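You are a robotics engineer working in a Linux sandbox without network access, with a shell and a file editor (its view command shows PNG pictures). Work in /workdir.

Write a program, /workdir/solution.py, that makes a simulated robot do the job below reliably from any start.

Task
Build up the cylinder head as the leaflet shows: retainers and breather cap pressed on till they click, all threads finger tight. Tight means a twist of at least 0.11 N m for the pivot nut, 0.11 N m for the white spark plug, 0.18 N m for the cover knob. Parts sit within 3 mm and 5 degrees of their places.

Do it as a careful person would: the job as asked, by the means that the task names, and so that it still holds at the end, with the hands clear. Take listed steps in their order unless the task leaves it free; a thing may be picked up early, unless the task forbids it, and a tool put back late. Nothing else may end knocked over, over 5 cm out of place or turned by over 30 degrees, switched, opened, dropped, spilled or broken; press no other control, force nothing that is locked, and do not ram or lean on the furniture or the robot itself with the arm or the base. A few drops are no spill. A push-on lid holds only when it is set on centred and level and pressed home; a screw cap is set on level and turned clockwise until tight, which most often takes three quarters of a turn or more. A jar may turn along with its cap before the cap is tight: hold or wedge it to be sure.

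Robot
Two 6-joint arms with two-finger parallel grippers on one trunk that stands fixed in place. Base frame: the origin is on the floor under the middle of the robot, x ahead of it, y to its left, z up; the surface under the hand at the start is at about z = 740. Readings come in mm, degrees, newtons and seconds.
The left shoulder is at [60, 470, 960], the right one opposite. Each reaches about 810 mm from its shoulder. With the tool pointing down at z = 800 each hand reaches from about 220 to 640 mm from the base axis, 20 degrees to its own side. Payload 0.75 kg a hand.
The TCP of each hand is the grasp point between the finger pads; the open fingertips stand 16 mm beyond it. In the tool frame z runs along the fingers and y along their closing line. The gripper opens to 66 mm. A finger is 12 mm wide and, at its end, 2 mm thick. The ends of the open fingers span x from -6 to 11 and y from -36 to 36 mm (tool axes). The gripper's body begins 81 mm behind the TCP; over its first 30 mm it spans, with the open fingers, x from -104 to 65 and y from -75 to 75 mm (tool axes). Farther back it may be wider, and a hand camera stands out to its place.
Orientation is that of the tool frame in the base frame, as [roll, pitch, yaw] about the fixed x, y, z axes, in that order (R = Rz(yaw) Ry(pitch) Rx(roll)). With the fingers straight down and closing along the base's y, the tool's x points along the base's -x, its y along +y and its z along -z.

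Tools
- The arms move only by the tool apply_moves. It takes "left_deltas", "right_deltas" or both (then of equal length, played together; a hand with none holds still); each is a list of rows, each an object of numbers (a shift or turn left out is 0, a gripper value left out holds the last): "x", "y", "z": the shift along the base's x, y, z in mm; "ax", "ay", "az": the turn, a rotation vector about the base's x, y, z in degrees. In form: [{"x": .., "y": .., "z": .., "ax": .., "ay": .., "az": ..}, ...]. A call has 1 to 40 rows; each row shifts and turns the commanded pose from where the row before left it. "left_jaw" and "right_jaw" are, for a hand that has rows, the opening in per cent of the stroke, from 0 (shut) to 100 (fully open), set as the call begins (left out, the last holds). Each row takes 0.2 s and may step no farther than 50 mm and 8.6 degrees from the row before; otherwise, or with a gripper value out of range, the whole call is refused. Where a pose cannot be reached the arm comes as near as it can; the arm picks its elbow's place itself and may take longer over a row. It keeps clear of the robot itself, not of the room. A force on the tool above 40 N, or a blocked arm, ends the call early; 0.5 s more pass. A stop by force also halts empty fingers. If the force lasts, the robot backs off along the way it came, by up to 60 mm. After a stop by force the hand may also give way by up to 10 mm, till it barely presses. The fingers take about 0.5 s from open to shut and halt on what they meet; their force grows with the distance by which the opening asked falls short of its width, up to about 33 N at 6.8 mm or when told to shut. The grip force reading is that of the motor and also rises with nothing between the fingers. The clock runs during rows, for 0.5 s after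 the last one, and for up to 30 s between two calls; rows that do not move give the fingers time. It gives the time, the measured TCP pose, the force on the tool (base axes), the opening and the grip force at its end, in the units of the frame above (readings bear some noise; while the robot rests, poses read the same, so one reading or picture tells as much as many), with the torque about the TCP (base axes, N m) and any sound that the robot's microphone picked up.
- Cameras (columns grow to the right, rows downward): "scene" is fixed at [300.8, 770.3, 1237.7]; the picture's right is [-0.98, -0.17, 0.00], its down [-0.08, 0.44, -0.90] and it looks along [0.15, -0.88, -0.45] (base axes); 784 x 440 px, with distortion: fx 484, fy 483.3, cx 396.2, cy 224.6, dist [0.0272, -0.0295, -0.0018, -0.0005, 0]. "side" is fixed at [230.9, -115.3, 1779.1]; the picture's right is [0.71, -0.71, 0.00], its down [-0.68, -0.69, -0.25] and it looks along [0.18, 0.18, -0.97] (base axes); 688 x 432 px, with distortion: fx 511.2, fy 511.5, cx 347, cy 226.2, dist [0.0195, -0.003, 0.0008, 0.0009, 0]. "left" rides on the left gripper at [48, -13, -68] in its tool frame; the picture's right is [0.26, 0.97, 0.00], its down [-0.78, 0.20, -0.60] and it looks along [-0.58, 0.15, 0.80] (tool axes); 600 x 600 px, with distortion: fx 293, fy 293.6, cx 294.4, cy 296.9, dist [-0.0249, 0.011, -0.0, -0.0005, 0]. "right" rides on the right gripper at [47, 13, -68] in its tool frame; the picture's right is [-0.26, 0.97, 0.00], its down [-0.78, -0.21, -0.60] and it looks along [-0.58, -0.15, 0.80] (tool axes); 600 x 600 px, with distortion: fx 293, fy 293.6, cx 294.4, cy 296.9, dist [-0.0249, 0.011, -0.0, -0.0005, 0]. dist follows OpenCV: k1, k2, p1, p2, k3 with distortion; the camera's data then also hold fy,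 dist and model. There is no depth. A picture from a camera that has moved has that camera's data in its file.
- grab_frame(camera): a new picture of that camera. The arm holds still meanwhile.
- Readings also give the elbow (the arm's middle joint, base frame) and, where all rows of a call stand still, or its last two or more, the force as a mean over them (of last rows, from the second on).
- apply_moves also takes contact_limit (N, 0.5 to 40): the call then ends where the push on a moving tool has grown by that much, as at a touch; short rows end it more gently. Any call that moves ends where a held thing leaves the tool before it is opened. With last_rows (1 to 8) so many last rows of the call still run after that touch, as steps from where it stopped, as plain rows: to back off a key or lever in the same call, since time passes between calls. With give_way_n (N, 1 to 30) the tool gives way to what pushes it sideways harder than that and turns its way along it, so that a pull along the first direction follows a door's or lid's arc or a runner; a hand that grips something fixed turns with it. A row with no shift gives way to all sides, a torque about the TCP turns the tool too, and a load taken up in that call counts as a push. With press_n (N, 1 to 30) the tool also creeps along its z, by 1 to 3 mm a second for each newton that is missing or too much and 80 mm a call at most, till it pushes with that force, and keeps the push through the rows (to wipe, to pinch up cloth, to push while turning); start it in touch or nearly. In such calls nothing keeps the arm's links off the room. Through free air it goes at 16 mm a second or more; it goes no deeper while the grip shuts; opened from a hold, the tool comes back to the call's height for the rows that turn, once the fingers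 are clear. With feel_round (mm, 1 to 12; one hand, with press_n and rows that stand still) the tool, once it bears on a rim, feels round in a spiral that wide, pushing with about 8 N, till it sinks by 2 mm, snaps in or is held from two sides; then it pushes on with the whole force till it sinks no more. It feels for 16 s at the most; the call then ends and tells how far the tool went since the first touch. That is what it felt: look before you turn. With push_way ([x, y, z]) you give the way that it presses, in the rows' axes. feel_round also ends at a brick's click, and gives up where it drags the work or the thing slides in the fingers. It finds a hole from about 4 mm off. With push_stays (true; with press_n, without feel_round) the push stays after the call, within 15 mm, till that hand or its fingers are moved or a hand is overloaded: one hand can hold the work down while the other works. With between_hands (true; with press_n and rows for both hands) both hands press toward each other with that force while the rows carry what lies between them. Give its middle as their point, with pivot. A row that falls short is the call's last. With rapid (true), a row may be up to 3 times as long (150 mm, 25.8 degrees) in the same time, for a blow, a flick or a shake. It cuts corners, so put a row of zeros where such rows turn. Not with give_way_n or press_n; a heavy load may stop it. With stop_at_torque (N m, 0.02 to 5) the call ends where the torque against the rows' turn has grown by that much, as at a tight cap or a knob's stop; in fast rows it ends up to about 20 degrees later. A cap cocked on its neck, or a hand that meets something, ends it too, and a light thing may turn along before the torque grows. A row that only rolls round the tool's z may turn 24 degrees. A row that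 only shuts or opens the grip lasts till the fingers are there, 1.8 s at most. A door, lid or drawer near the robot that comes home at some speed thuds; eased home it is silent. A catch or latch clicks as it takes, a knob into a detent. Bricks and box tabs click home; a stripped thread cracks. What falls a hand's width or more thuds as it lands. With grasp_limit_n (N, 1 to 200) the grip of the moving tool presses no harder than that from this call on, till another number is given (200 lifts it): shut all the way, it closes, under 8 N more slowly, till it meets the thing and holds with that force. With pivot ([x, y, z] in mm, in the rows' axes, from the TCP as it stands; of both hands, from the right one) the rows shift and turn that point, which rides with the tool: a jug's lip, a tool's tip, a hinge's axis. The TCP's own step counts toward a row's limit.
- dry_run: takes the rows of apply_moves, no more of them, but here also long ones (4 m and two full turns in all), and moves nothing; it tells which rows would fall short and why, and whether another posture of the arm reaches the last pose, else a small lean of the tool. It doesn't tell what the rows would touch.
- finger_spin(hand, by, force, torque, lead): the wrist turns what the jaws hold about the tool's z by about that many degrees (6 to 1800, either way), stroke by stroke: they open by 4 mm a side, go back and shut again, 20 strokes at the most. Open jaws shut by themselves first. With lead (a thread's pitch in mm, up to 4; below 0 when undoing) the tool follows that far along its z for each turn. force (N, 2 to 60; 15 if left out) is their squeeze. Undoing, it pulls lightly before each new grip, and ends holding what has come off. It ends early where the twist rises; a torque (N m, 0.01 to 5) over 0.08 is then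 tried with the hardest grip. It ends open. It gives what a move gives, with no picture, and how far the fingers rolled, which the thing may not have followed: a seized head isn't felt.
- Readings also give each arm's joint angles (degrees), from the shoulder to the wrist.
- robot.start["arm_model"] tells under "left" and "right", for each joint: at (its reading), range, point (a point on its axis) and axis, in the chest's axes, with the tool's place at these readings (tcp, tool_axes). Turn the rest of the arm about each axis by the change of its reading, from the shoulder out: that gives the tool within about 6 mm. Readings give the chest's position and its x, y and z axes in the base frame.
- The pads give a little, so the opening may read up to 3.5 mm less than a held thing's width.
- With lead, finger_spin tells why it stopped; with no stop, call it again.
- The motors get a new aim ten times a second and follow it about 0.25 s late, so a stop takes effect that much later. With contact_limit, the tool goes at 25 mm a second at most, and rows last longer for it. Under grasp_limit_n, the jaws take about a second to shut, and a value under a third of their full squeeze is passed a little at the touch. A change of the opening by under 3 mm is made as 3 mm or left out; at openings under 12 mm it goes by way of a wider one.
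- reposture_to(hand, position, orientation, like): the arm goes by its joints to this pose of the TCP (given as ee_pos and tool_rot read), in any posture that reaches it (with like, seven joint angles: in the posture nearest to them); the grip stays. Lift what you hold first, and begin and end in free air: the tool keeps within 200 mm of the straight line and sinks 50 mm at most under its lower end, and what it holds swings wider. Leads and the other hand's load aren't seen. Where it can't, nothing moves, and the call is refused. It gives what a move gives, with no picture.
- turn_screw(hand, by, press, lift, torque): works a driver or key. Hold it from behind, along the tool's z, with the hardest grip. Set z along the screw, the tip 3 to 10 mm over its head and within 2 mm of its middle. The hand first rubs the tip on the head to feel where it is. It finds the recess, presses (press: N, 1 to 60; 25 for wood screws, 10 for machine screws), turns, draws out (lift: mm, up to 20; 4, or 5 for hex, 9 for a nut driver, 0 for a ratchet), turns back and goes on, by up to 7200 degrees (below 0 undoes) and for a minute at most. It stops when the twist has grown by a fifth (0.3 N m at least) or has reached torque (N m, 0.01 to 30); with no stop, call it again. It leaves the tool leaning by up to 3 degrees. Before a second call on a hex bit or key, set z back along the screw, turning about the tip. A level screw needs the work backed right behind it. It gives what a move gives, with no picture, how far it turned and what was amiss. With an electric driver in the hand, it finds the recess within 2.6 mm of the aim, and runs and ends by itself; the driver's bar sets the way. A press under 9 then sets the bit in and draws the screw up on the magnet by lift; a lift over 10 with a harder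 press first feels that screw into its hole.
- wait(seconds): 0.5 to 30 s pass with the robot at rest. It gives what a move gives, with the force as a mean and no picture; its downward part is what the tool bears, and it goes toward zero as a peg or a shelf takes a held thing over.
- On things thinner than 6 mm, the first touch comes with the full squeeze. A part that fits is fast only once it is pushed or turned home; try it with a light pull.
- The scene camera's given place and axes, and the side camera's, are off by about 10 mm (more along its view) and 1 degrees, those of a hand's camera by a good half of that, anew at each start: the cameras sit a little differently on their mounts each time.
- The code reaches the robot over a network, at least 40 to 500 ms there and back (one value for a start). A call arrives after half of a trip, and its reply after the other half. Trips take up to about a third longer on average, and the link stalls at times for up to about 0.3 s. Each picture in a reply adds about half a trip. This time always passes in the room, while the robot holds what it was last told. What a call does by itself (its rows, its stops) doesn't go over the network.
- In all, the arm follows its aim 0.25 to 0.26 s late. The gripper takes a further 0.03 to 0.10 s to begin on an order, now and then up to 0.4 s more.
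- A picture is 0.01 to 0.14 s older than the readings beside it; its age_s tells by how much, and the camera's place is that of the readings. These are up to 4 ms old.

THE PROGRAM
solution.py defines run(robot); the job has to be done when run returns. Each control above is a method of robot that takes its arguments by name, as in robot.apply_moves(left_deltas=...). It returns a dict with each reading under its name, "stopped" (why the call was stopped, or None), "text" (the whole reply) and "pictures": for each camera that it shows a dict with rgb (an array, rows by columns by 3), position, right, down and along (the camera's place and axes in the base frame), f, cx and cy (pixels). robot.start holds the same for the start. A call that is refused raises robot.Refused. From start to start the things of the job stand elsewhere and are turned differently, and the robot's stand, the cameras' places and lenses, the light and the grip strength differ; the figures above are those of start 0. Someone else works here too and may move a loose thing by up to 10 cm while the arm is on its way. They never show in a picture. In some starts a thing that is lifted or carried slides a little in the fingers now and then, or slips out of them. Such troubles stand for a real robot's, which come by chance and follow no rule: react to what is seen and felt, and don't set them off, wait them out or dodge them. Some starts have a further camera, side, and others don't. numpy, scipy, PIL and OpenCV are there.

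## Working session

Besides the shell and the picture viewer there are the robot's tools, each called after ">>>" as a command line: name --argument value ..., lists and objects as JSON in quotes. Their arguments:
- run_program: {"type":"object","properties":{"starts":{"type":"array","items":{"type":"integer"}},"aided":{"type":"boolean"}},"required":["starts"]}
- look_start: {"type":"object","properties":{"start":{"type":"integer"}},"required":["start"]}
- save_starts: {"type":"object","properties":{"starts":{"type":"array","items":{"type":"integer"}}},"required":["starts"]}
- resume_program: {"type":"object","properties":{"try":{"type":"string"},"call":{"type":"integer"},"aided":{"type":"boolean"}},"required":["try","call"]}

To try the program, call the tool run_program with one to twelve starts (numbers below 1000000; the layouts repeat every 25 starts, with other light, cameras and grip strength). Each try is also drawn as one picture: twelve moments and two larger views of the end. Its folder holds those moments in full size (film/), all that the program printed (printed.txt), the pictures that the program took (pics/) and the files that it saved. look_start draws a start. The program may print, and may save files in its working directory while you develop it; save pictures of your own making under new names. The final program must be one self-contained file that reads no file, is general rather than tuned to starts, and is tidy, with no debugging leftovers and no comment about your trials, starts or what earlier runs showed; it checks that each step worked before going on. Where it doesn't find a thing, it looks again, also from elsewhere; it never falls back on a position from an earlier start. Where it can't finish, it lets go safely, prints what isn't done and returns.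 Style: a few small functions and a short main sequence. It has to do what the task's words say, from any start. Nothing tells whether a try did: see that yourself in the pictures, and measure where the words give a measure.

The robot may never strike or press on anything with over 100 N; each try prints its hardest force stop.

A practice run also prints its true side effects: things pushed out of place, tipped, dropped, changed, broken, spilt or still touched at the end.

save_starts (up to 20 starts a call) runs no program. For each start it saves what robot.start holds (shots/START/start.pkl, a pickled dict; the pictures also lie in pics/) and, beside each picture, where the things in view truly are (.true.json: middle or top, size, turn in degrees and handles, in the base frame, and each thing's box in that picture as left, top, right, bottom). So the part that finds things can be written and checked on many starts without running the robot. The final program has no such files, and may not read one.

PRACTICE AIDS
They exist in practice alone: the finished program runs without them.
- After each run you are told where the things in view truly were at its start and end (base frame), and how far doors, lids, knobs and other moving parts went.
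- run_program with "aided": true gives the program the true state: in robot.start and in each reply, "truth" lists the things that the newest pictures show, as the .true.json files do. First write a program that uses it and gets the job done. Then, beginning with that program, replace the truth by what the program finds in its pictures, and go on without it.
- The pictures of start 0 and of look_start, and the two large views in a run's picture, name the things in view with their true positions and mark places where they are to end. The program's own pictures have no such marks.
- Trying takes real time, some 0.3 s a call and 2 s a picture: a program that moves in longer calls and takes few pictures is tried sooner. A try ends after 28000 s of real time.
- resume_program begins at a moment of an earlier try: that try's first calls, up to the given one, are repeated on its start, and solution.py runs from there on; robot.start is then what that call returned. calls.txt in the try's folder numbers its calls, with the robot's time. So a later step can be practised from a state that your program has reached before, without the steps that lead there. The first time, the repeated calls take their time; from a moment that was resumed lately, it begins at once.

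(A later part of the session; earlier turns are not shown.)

View /workdir/v/a.png

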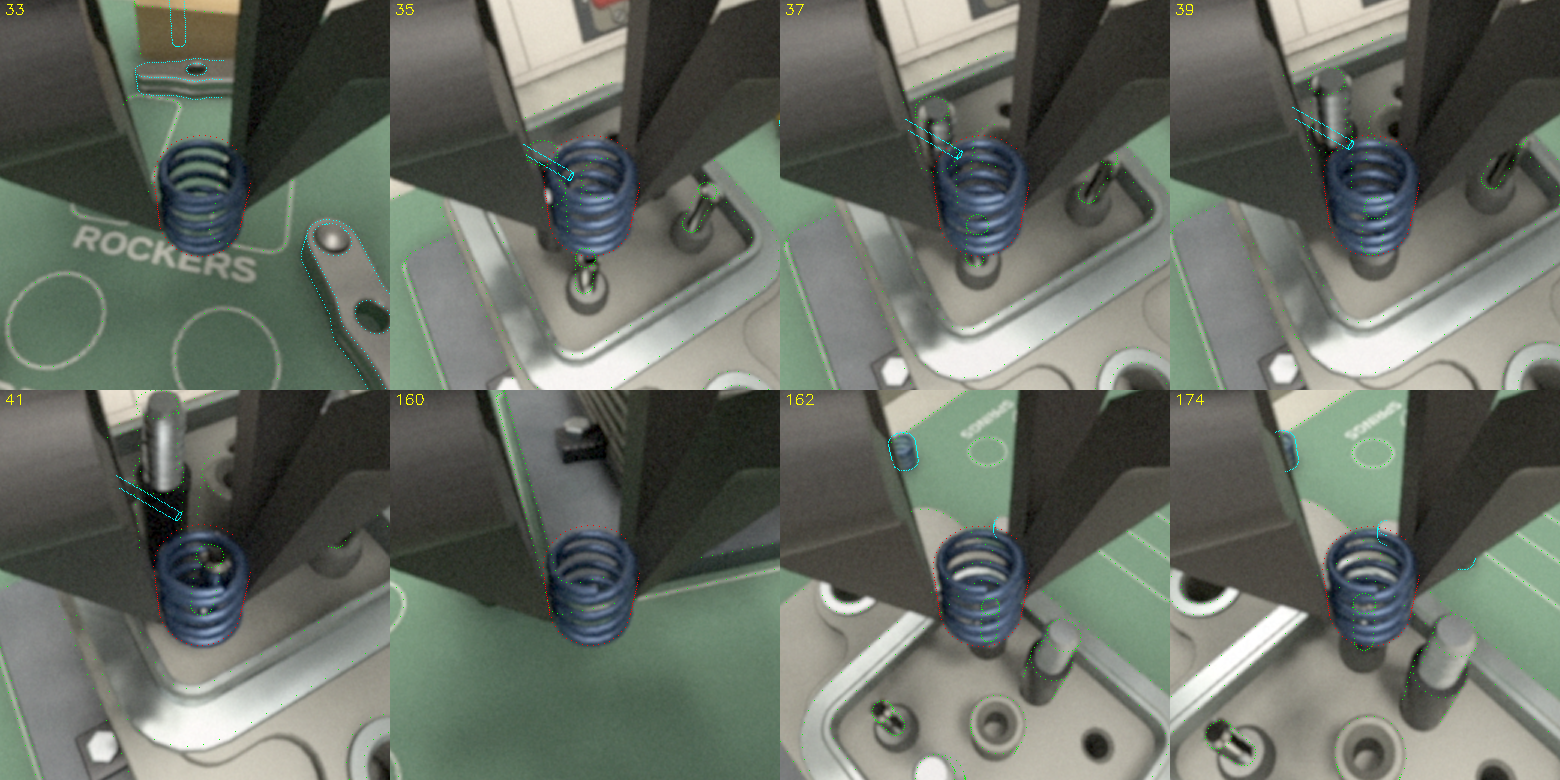

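```bash
cd /workdir; wc -l src/*.py dev/*.py tools/*
```

```text
   262 src/arm.py
   407 src/find.py
   182 src/geom.py
   481 src/job.py
   112 src/kin.py
   147 src/parts.py
   276 src/plan.py
   146 src/sight.py
    94 src/world.py
    92 dev/base.py
     1 dev/config.py
   119 dev/edge.py
    50 dev/exp1.py
   101 dev/harness.py
   123 dev/phys.py
    12 dev/rec.py
    25 tools/armfit.py
    14 tools/armfit2.py
    21 tools/board.py
    11 tools/calls.py
    23 tools/cq.py
    16 tools/dq.py
    13 tools/ed.py
    20 tools/f1.py
    19 tools/f2.py
    19 tools/f3.py
    42 tools/f4.py
    14 tools/f5.py
    15 tools/f6.py
    16 tools/f7.py
    14 tools/f8.py
     1 tools/fall.sh
     5 tools/fing.py
    23 tools/fing0.py
     9 tools/fing2.py
    45 tools/fingfit.py
    19 tools/g1.py
    17 tools/g2.py
    33 tools/g3.py
    13 tools/h1.py
    48 tools/headfit.py
    13 tools/headfit2.py
    10 tools/hyst.py
    12 tools/hyst2.py
    14 tools/hyst3.py
    14 tools/hyst4.py
    34 tools/i1.py
    55 tools/ikfit.py
    12 tools/ikfit2.py
     9 tools/lay.py
    27 tools/leaf.py
    17 tools/lv.py
    24 tools/maps.py
    24 tools/matfit.py
    16 tools/mont.py
    33 tools/over.py
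    37 tools/p1.py
    15 tools/p2.py
    21 tools/p3.py
     7 tools/p4.py
     1 tools/pall.sh
     9 tools/plot.py
    29 tools/pull.py
    26 tools/reach.py
    29 tools/rect.py
    26 tools/replay.py
    13 tools/servo.py
    18 tools/sfm.py
    13 tools/st.py
    12 tools/steps.py
    64 tools/stub.py
    28 tools/surv.py
    21 tools/t1.py
    12 tools/tint.py
    35 tools/track.py
    24 tools/trackall.py
    24 tools/tri.py
  3878 total
```

```bash
cd /workdir; cat src/geom.py src/sight.py
```

```text
import copy
import itertools
from collections import Counter, namedtuple
from contextlib import suppress
from dataclasses import dataclass
from functools import cache, cached_property

import cv2
import numpy as np
from numpy.linalg import inv, norm
from scipy.optimize import LinearConstraint, least_squares, milp
from scipy.spatial import ConvexHull
from scipy.spatial.transform import Rotation

# ---------------------------------------------------------------- geometry

X, Y, Z = np.eye(3)


def unit(v):
    return np.asarray(v, float) / (norm(v, axis=-1, keepdims=True) + 1e-12)


def turn(degrees):
    """Rotation matrix of a rotation vector."""
    return cv2.Rodrigues(np.radians(np.asarray(degrees, float)))[0]


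def turn_vector(rotation):
    return np.degrees(cv2.Rodrigues(np.ascontiguousarray(rotation[:3, :3]))[0].ravel())


def angle(a, b):
    return np.degrees(np.arccos(np.clip(unit(a) @ unit(b), -1, 1)))


def bearing(v):
    return np.degrees(np.arctan2(v[1], v[0]))


def pose(place=(0, 0, 0), rotation=np.eye(3)):
    frame = np.eye(4)
    frame[:3, :3], frame[:3, 3] = rotation, place
    return frame


def nudge(x):
    return pose(x[:3], turn(x[3:6]))


def apply(frame, points):
    return np.asarray(points, float) @ frame[:3, :3].T + frame[:3, 3]


def apply_each(frames, points):
    return points @ frames[:, :3, :3].transpose(0, 2, 1) + frames[:, None, :3, 3]


def lifted(frame, height, way=Z):
    return pose(height * way) @ frame


def about(point, degrees):
    """The motion that turns round a point."""
    return pose(point, turn(degrees)) @ pose(-np.asarray(point, float))


def ring(radius, z, centre=(0, 0), sides=24):
    t = np.arange(sides) * 2 * np.pi / sides
    return np.c_[centre[0] + radius * np.cos(t), centre[1] + radius * np.sin(t), np.full(sides, z)]


def plate(size, radius, z, centre=(0, 0)):
    """Corners of a rectangle with rounded corners."""
    steps = np.linspace(0, 90, 5 if radius else 1)
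    t = np.radians(np.concatenate([steps + 90 * k for k in range(4)]))
    corners = np.repeat([(1, 1), (-1, 1), (-1, -1), (1, -1)], len(steps), 0)
    xy = centre + corners * (np.array(size) / 2 - radius) + radius * np.c_[np.cos(t), np.sin(t)]
    return np.c_[xy, np.full(len(t), z)]


def prism(outline, top):
    return np.vstack([outline, outline * (1, 1, 0) + top * Z])


def post(radius, bottom, top, centre=(0, 0), sides=24):
    return prism(ring(radius, bottom, centre, sides), top)


def faces(corners):
    """Bounding planes of the convex hull."""
    return np.unique(ConvexHull(corners).equations.round(5), axis=0)


def depth_outside(solids, points):
    """How far each point is, at the least, from the nearest solid; negative inside."""
    return np.min([(points @ s[:, :3].T + s[:, 3]).max(-1) for s in solids], 0)


def entry(solid, eye, rays):
    """After how many of its lengths each ray enters the solid."""
    rate = rays @ solid[:, :3].T
    t = -(solid[:, :3] @ eye + solid[:, 3]) / np.where(rate == 0, 1e-9, rate)
    enter, leave = np.where(rate < 0, t, 0).max(1), np.where(rate >= 0, t, np.inf).min(1)
    return np.where(enter < leave, enter, np.inf)


def behind(solid, eye, points):
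    """Which points the solid hides from the eye."""
    return entry(solid, eye, points - eye) < 1.0002


def moved(solids, frame):
    back = inv(frame)
    return [solid @ back for solid in solids]


def scatter(triangles, area):
    """About one point for each `area` of the triangles, with the number of its triangle."""
    total = np.cumsum(norm(np.cross(*(triangles[:, 1:] - triangles[:, :1]).transpose(1, 0, 2)), axis=1) / 2)
    for n, i in enumerate(np.searchsorted(total, np.arange(area / 2, total[-1], area))):
        a, b = sorted((n * 0.7549 % 1, n * 0.5698 % 1))
        yield i, (a, b - a, 1 - b) @ triangles[i]


class Shape:
    """Convex solids with rims and printed lines on them, sampled along their edges."""

    SMOOTH, SHARP, PRINTED = range(3)

    def __init__(self, solids, rims=(), prints=(), lines=(), step=2.0):
        self.bodies, self.solids = solids, [faces(corners) for corners in solids]
        self.corners = np.vstack([*solids, *lines])
        self.step, rows, skin = step, [], []
        for owner, corners in enumerate(solids):
            hull = ConvexHull(corners)
            skin += [np.r_[p, hull.equations[i, :3], owner] for i, p in scatter(corners[hull.simplices], 2 * step ** 2)]
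            for i, k in itertools.product(range(len(hull.simplices)), range(3)):
                j = hull.neighbors[i, k]
                n1, n2 = hull.equations[[i, j], :3]
                if i < j and n1 @ n2 < 0.9999:
                    ends = corners[np.delete(hull.simplices[i], k)]
                    rows += self._sample(*ends, n1, n2, n1 @ n2 < 0.8, owner)
        for kind, loops in ((self.SHARP, rims), (self.PRINTED, prints)):
            for loop in loops:
                up = unit(np.cross(loop[1] - loop[0], loop[2] - loop[1]))
                for a, b in zip(loop, np.roll(loop, -1, 0)):
                    rows += self._sample(a + 0.1 * up, b + 0.1 * up, up, up, kind, -1)
        for a, b in lines:
            rows += self._sample(a, b, Z, -Z, self.SHARP, -1)
        self.rows, self.skin = (self._bare(np.array(found)) for found in (rows, skin))

    def _sample(self, a, b, n1, n2, kind, owner):
        count = max(1, round(norm(b - a) / self.step))
        return [np.r_[a + (b - a) * (k + 0.5) / count, unit(b - a), n1, n2, kind, norm(b - a) / count, owner] for k in range(count)]

    def _bare(self, rows):
        """Leave out what lies within or against another of the solids."""
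        for owner, solid in enumerate(self.solids):
            rows = rows[(rows[:, -1] == owner) | (depth_outside([solid], rows[:, :3]) > 0.01)] if len(rows) else rows
        return rows

    def _unhidden(self, rows, eye):
        for owner, solid in enumerate(self.solids):
            rows = rows[(rows[:, -1] == owner) | ~behind(solid, eye, rows[:, :3])]
        return rows

    def edges(self, eye):
        """Points, directions and kinds of the edges that show from the eye."""
        rows = self.rows
        f1, f2 = (((eye - rows[:, :3]) * rows[:, k:k + 3]).sum(1) > 0 for k in (6, 9))
        rows = self._unhidden(rows[(f1 != f2) | (f1 & (rows[:, 12] != self.SMOOTH))], eye)
        return rows[:, :3], rows[:, 3:6], rows[:, 12] == self.PRINTED

    def surface(self, eye):
        """Points of the surface that shows from the eye, the area that each shows, and its solid."""
        rows = self._unhidden(self.skin[((eye - self.skin[:, :3]) * self.skin[:, 3:6]).sum(1) > 0], eye)
        return rows[:, :3], 2 * self.step ** 2 * (unit(eye - rows[:, :3]) * rows[:, 3:6]).sum(1), rows[:, 6].astype(int)


HOOK = [lambda *a: None]  # dev
note = lambda *a: HOOK[0](*a)  # dev
from geom import *

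# ---------------------------------------------------------------- pictures

BINS = 8


class Picture:
    """A camera frame. `blind` holds the solids that block its view, in its own frame, and `fingers` those of its hand."""

    def __init__(self, data):
        self.rgb = np.ascontiguousarray(data["rgb"])
        self.focal = np.array([data["f"], data.get("fy", data["f"])])
        self.centre = np.array([data["cx"], data["cy"]])
        self.dist = np.array(data.get("dist", np.zeros(5)), float)
        u, _, v = np.linalg.svd(np.c_[data["right"], data["down"], data["along"]])
        self.pose = pose(data["position"], u @ v)
        self.blind, self.fingers = [], []

    def pixels(self, points):
        """Pixels of points given in the camera's frame."""
        xy = np.clip(points[..., :2] / np.maximum(points[..., 2:], 1), -1.8, 1.8)
        x, y = xy[..., :1], xy[..., 1:]
        k1, k2, p1, p2, k3 = self.dist
        r = x * x + y * y
        skew = np.concatenate([2 * p1 * x * y + p2 * (r + 2 * x * x), p1 * (r + 2 * y * y) + 2 * p2 * x * y], -1)
        return (xy * (1 + r * (k1 + r * (k2 + r * k3))) + skew) * self.focal + self.centre

    def shows(self, points):
        uv = self.pixels(points)
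        seen = (points[:, 2] > 15) & (uv > 4).all(1) & (uv < np.array(self.rgb.shape[1::-1]) - 5).all(1)
        for solid in self.blind:
            seen[seen] = ~behind(solid, np.zeros(3), points[seen])
        return seen

    def outline(self, shape, frame):
        """The visible edges of a shape that stands at `frame` before the camera."""
        points, ways, printed = shape.edges(inv(frame)[:3, 3])
        seen = self.shows(apply(frame, points))
        points, ways = points[seen], ways[seen]
        uv = self.pixels(apply(frame, points))
        along = unit(self.pixels(apply(frame, points + 0.1 * ways)) - uv)
        return points, uv, along, printed[seen]

    def repainted(self, rgb):
        other = copy.copy(self)
        other.__dict__ = {name: value for name, value in vars(self).items() if name not in ("tone", "chamfer")}
        other.rgb = rgb
        return other

    @cached_property
    def tone(self):
        return 16 * np.sqrt(cv2.GaussianBlur(self.rgb.astype(np.float32), (0, 0), 0.8) + 4)

    @cached_property
    def chamfer(self):
        """For each direction, the distance from every pixel to the nearest edge that runs that way."""
        smooth = cv2.GaussianBlur(self.tone, (0, 0), 0.7)
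        dx, dy = (cv2.Sobel(smooth, cv2.CV_16S, *d) for d in ((1, 0), (0, 1)))
        size = np.hypot(dx, dy)
        low = max(14.0, 3 * float(np.median(size.max(2))))
        edge = cv2.Canny(dx, dy, low, 1.5 * low, L2gradient=True) > 0
        slope = np.take_along_axis(np.arctan2(dx, -dy), size.argmax(2)[..., None], 2)[..., 0] * BINS / np.pi
        off = [np.abs((slope - k + BINS / 2) % BINS - BINS / 2) for k in range(BINS)]
        return np.array([cv2.distanceTransform(np.uint8(~edge | (o > 0.9)), cv2.DIST_L2, 3).clip(0, 999) for o in off], np.float16)

    def misfit(self, uv, along):
        """Distance from each pixel to an edge of the given direction."""
        way = np.rint(np.arctan2(along[:, 1], along[:, 0]) * BINS / np.pi).astype(int) % BINS
        u, v = (np.clip(np.rint(uv[..., k]).astype(int), 0, self.rgb.shape[1 - k] - 1) for k in (0, 1))
        return np.float32(self.chamfer[way, v, u])

    def crossings(self, uv, along, printed, window):
        """Offsets and strengths of the four clearest edges on a line across each point."""
        s = np.arange(-window - 3, window + 3.1, 0.5)
        line = uv[:, None] + s[:, None] * (along @ [[0, -1], [1, 0]])[:, None]
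        tone = sum(sample(self.tone, line + k * along[:, None]) for k in (-1, 0, 1)) / 3
        step = norm(tone[:, 8:-4] - tone[:, 4:-8], axis=2) / 3.4
        white = cv2.GaussianBlur(tone[..., 0] + tone[..., 2], (7, 1), 1.2)
        left, mid, right = white[:, :-12], white[:, 6:-6], white[:, 12:]
        ridge = np.where(mid - np.maximum(left, right) > 4, (2 * mid - left - right) / 8, 0)
        r = np.where(printed[:, None], ridge, step)
        peaks = np.where((r[:, 1:-1] > r[:, :-2]) & (r[:, 1:-1] >= r[:, 2:]) & (r[:, 1:-1] > 2), r[:, 1:-1], 0)
        i = np.argsort(-peaks, 1)[:, :4]
        a, b, c = (np.take_along_axis(r, i + k, 1) for k in range(3))
        shift = np.clip((a - c) / (2 * np.minimum(a - 2 * b + c, -1e-6)), -0.5, 0.5)
        return s[i + 7] + shift / 2, np.minimum(np.take_along_axis(peaks, i, 1) / 12, 1)


def sample(image, uv):
    return cv2.remap(image, np.float32(uv), None, cv2.INTER_LINEAR, borderMode=cv2.BORDER_REPLICATE)


def linearise(views, place, x):
    """For each view the visible edge points, and how they move in the picture with x."""
    frames = [place(x + 1e-3 * e) for e in np.eye(len(x))]
    for k, ((picture, shape), frame) in enumerate(zip(views, place(x))):
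        points, uv, along, printed = picture.outline(shape, frame)
        if len(points):
            rate = np.stack([picture.pixels(apply(f[k], points)) - uv for f in frames], -1) / 1e-3
            yield picture, uv, along, printed, rate


def search(views, place, x, scales, seed=0):
    """Annealed random search for the x that lays the shapes' edges on the pictures' edges."""
    rng, cloud = np.random.default_rng(seed), None
    found = list(linearise(views, place, x))
    for scale in scales:
        if cloud is None:
            cloud = rng.normal(size=(6000, len(x)))
        else:
            cloud = cloud[rng.integers(len(cloud), size=(3, 2000))]
            cloud = cloud[0] + (cloud[1] - cloud[2]) * rng.uniform(0, 0.7, (2000, 1)) ** 2
        cost = (cloud ** 2).sum(1) / 400
        for picture, uv, along, _, rate in found:
            few = slice(None, None, 1 + len(uv) // 250)
            guess = uv[few] + np.einsum("pij,nj->npi", rate[few], cloud - x)
            cost += np.minimum(picture.misfit(guess, along[few]) / scale, 1).mean(1) / len(found)
        cloud = cloud[np.argsort(cost)[:120]]
    return cloud[0]


def fit(views, place, x, windows):
    """Fit x, which is standard normal beforehand, so that each (picture, shape) agrees at place(x).

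    Returns x, its information matrix and the share of the edges that were found.
    """
    information, share = np.eye(len(x)), 0
    for window in windows:
        sigma, rows = max(0.7, 0.3 * window), []
        for picture, uv, along, printed, rate in linearise(views, place, x):
            across = np.einsum("pi,pij->pj", along @ [[0, -1], [1, 0]], rate)
            rows.append((across, *picture.crossings(uv, along, printed, window)))
        if not rows:
            break
        rate, offset, strength = (np.vstack(column) for column in zip(*rows))
        step = np.zeros(len(x))
        for _ in range(8):
            error = offset - (rate @ step)[:, None]
            weight = strength * np.exp(-0.5 * (error / sigma) ** 2)
            weight /= weight.sum(1, keepdims=True) + 0.1
            gain = rate.T / (2 * sigma) ** 2
            information = gain * weight.sum(1) @ rate + np.eye(len(x))
            step += np.linalg.solve(information, gain @ (weight * error).sum(1) - x - step)
        x, share = x + step, (weight.sum(1) > 0.4).mean()
    return x, information, share
```

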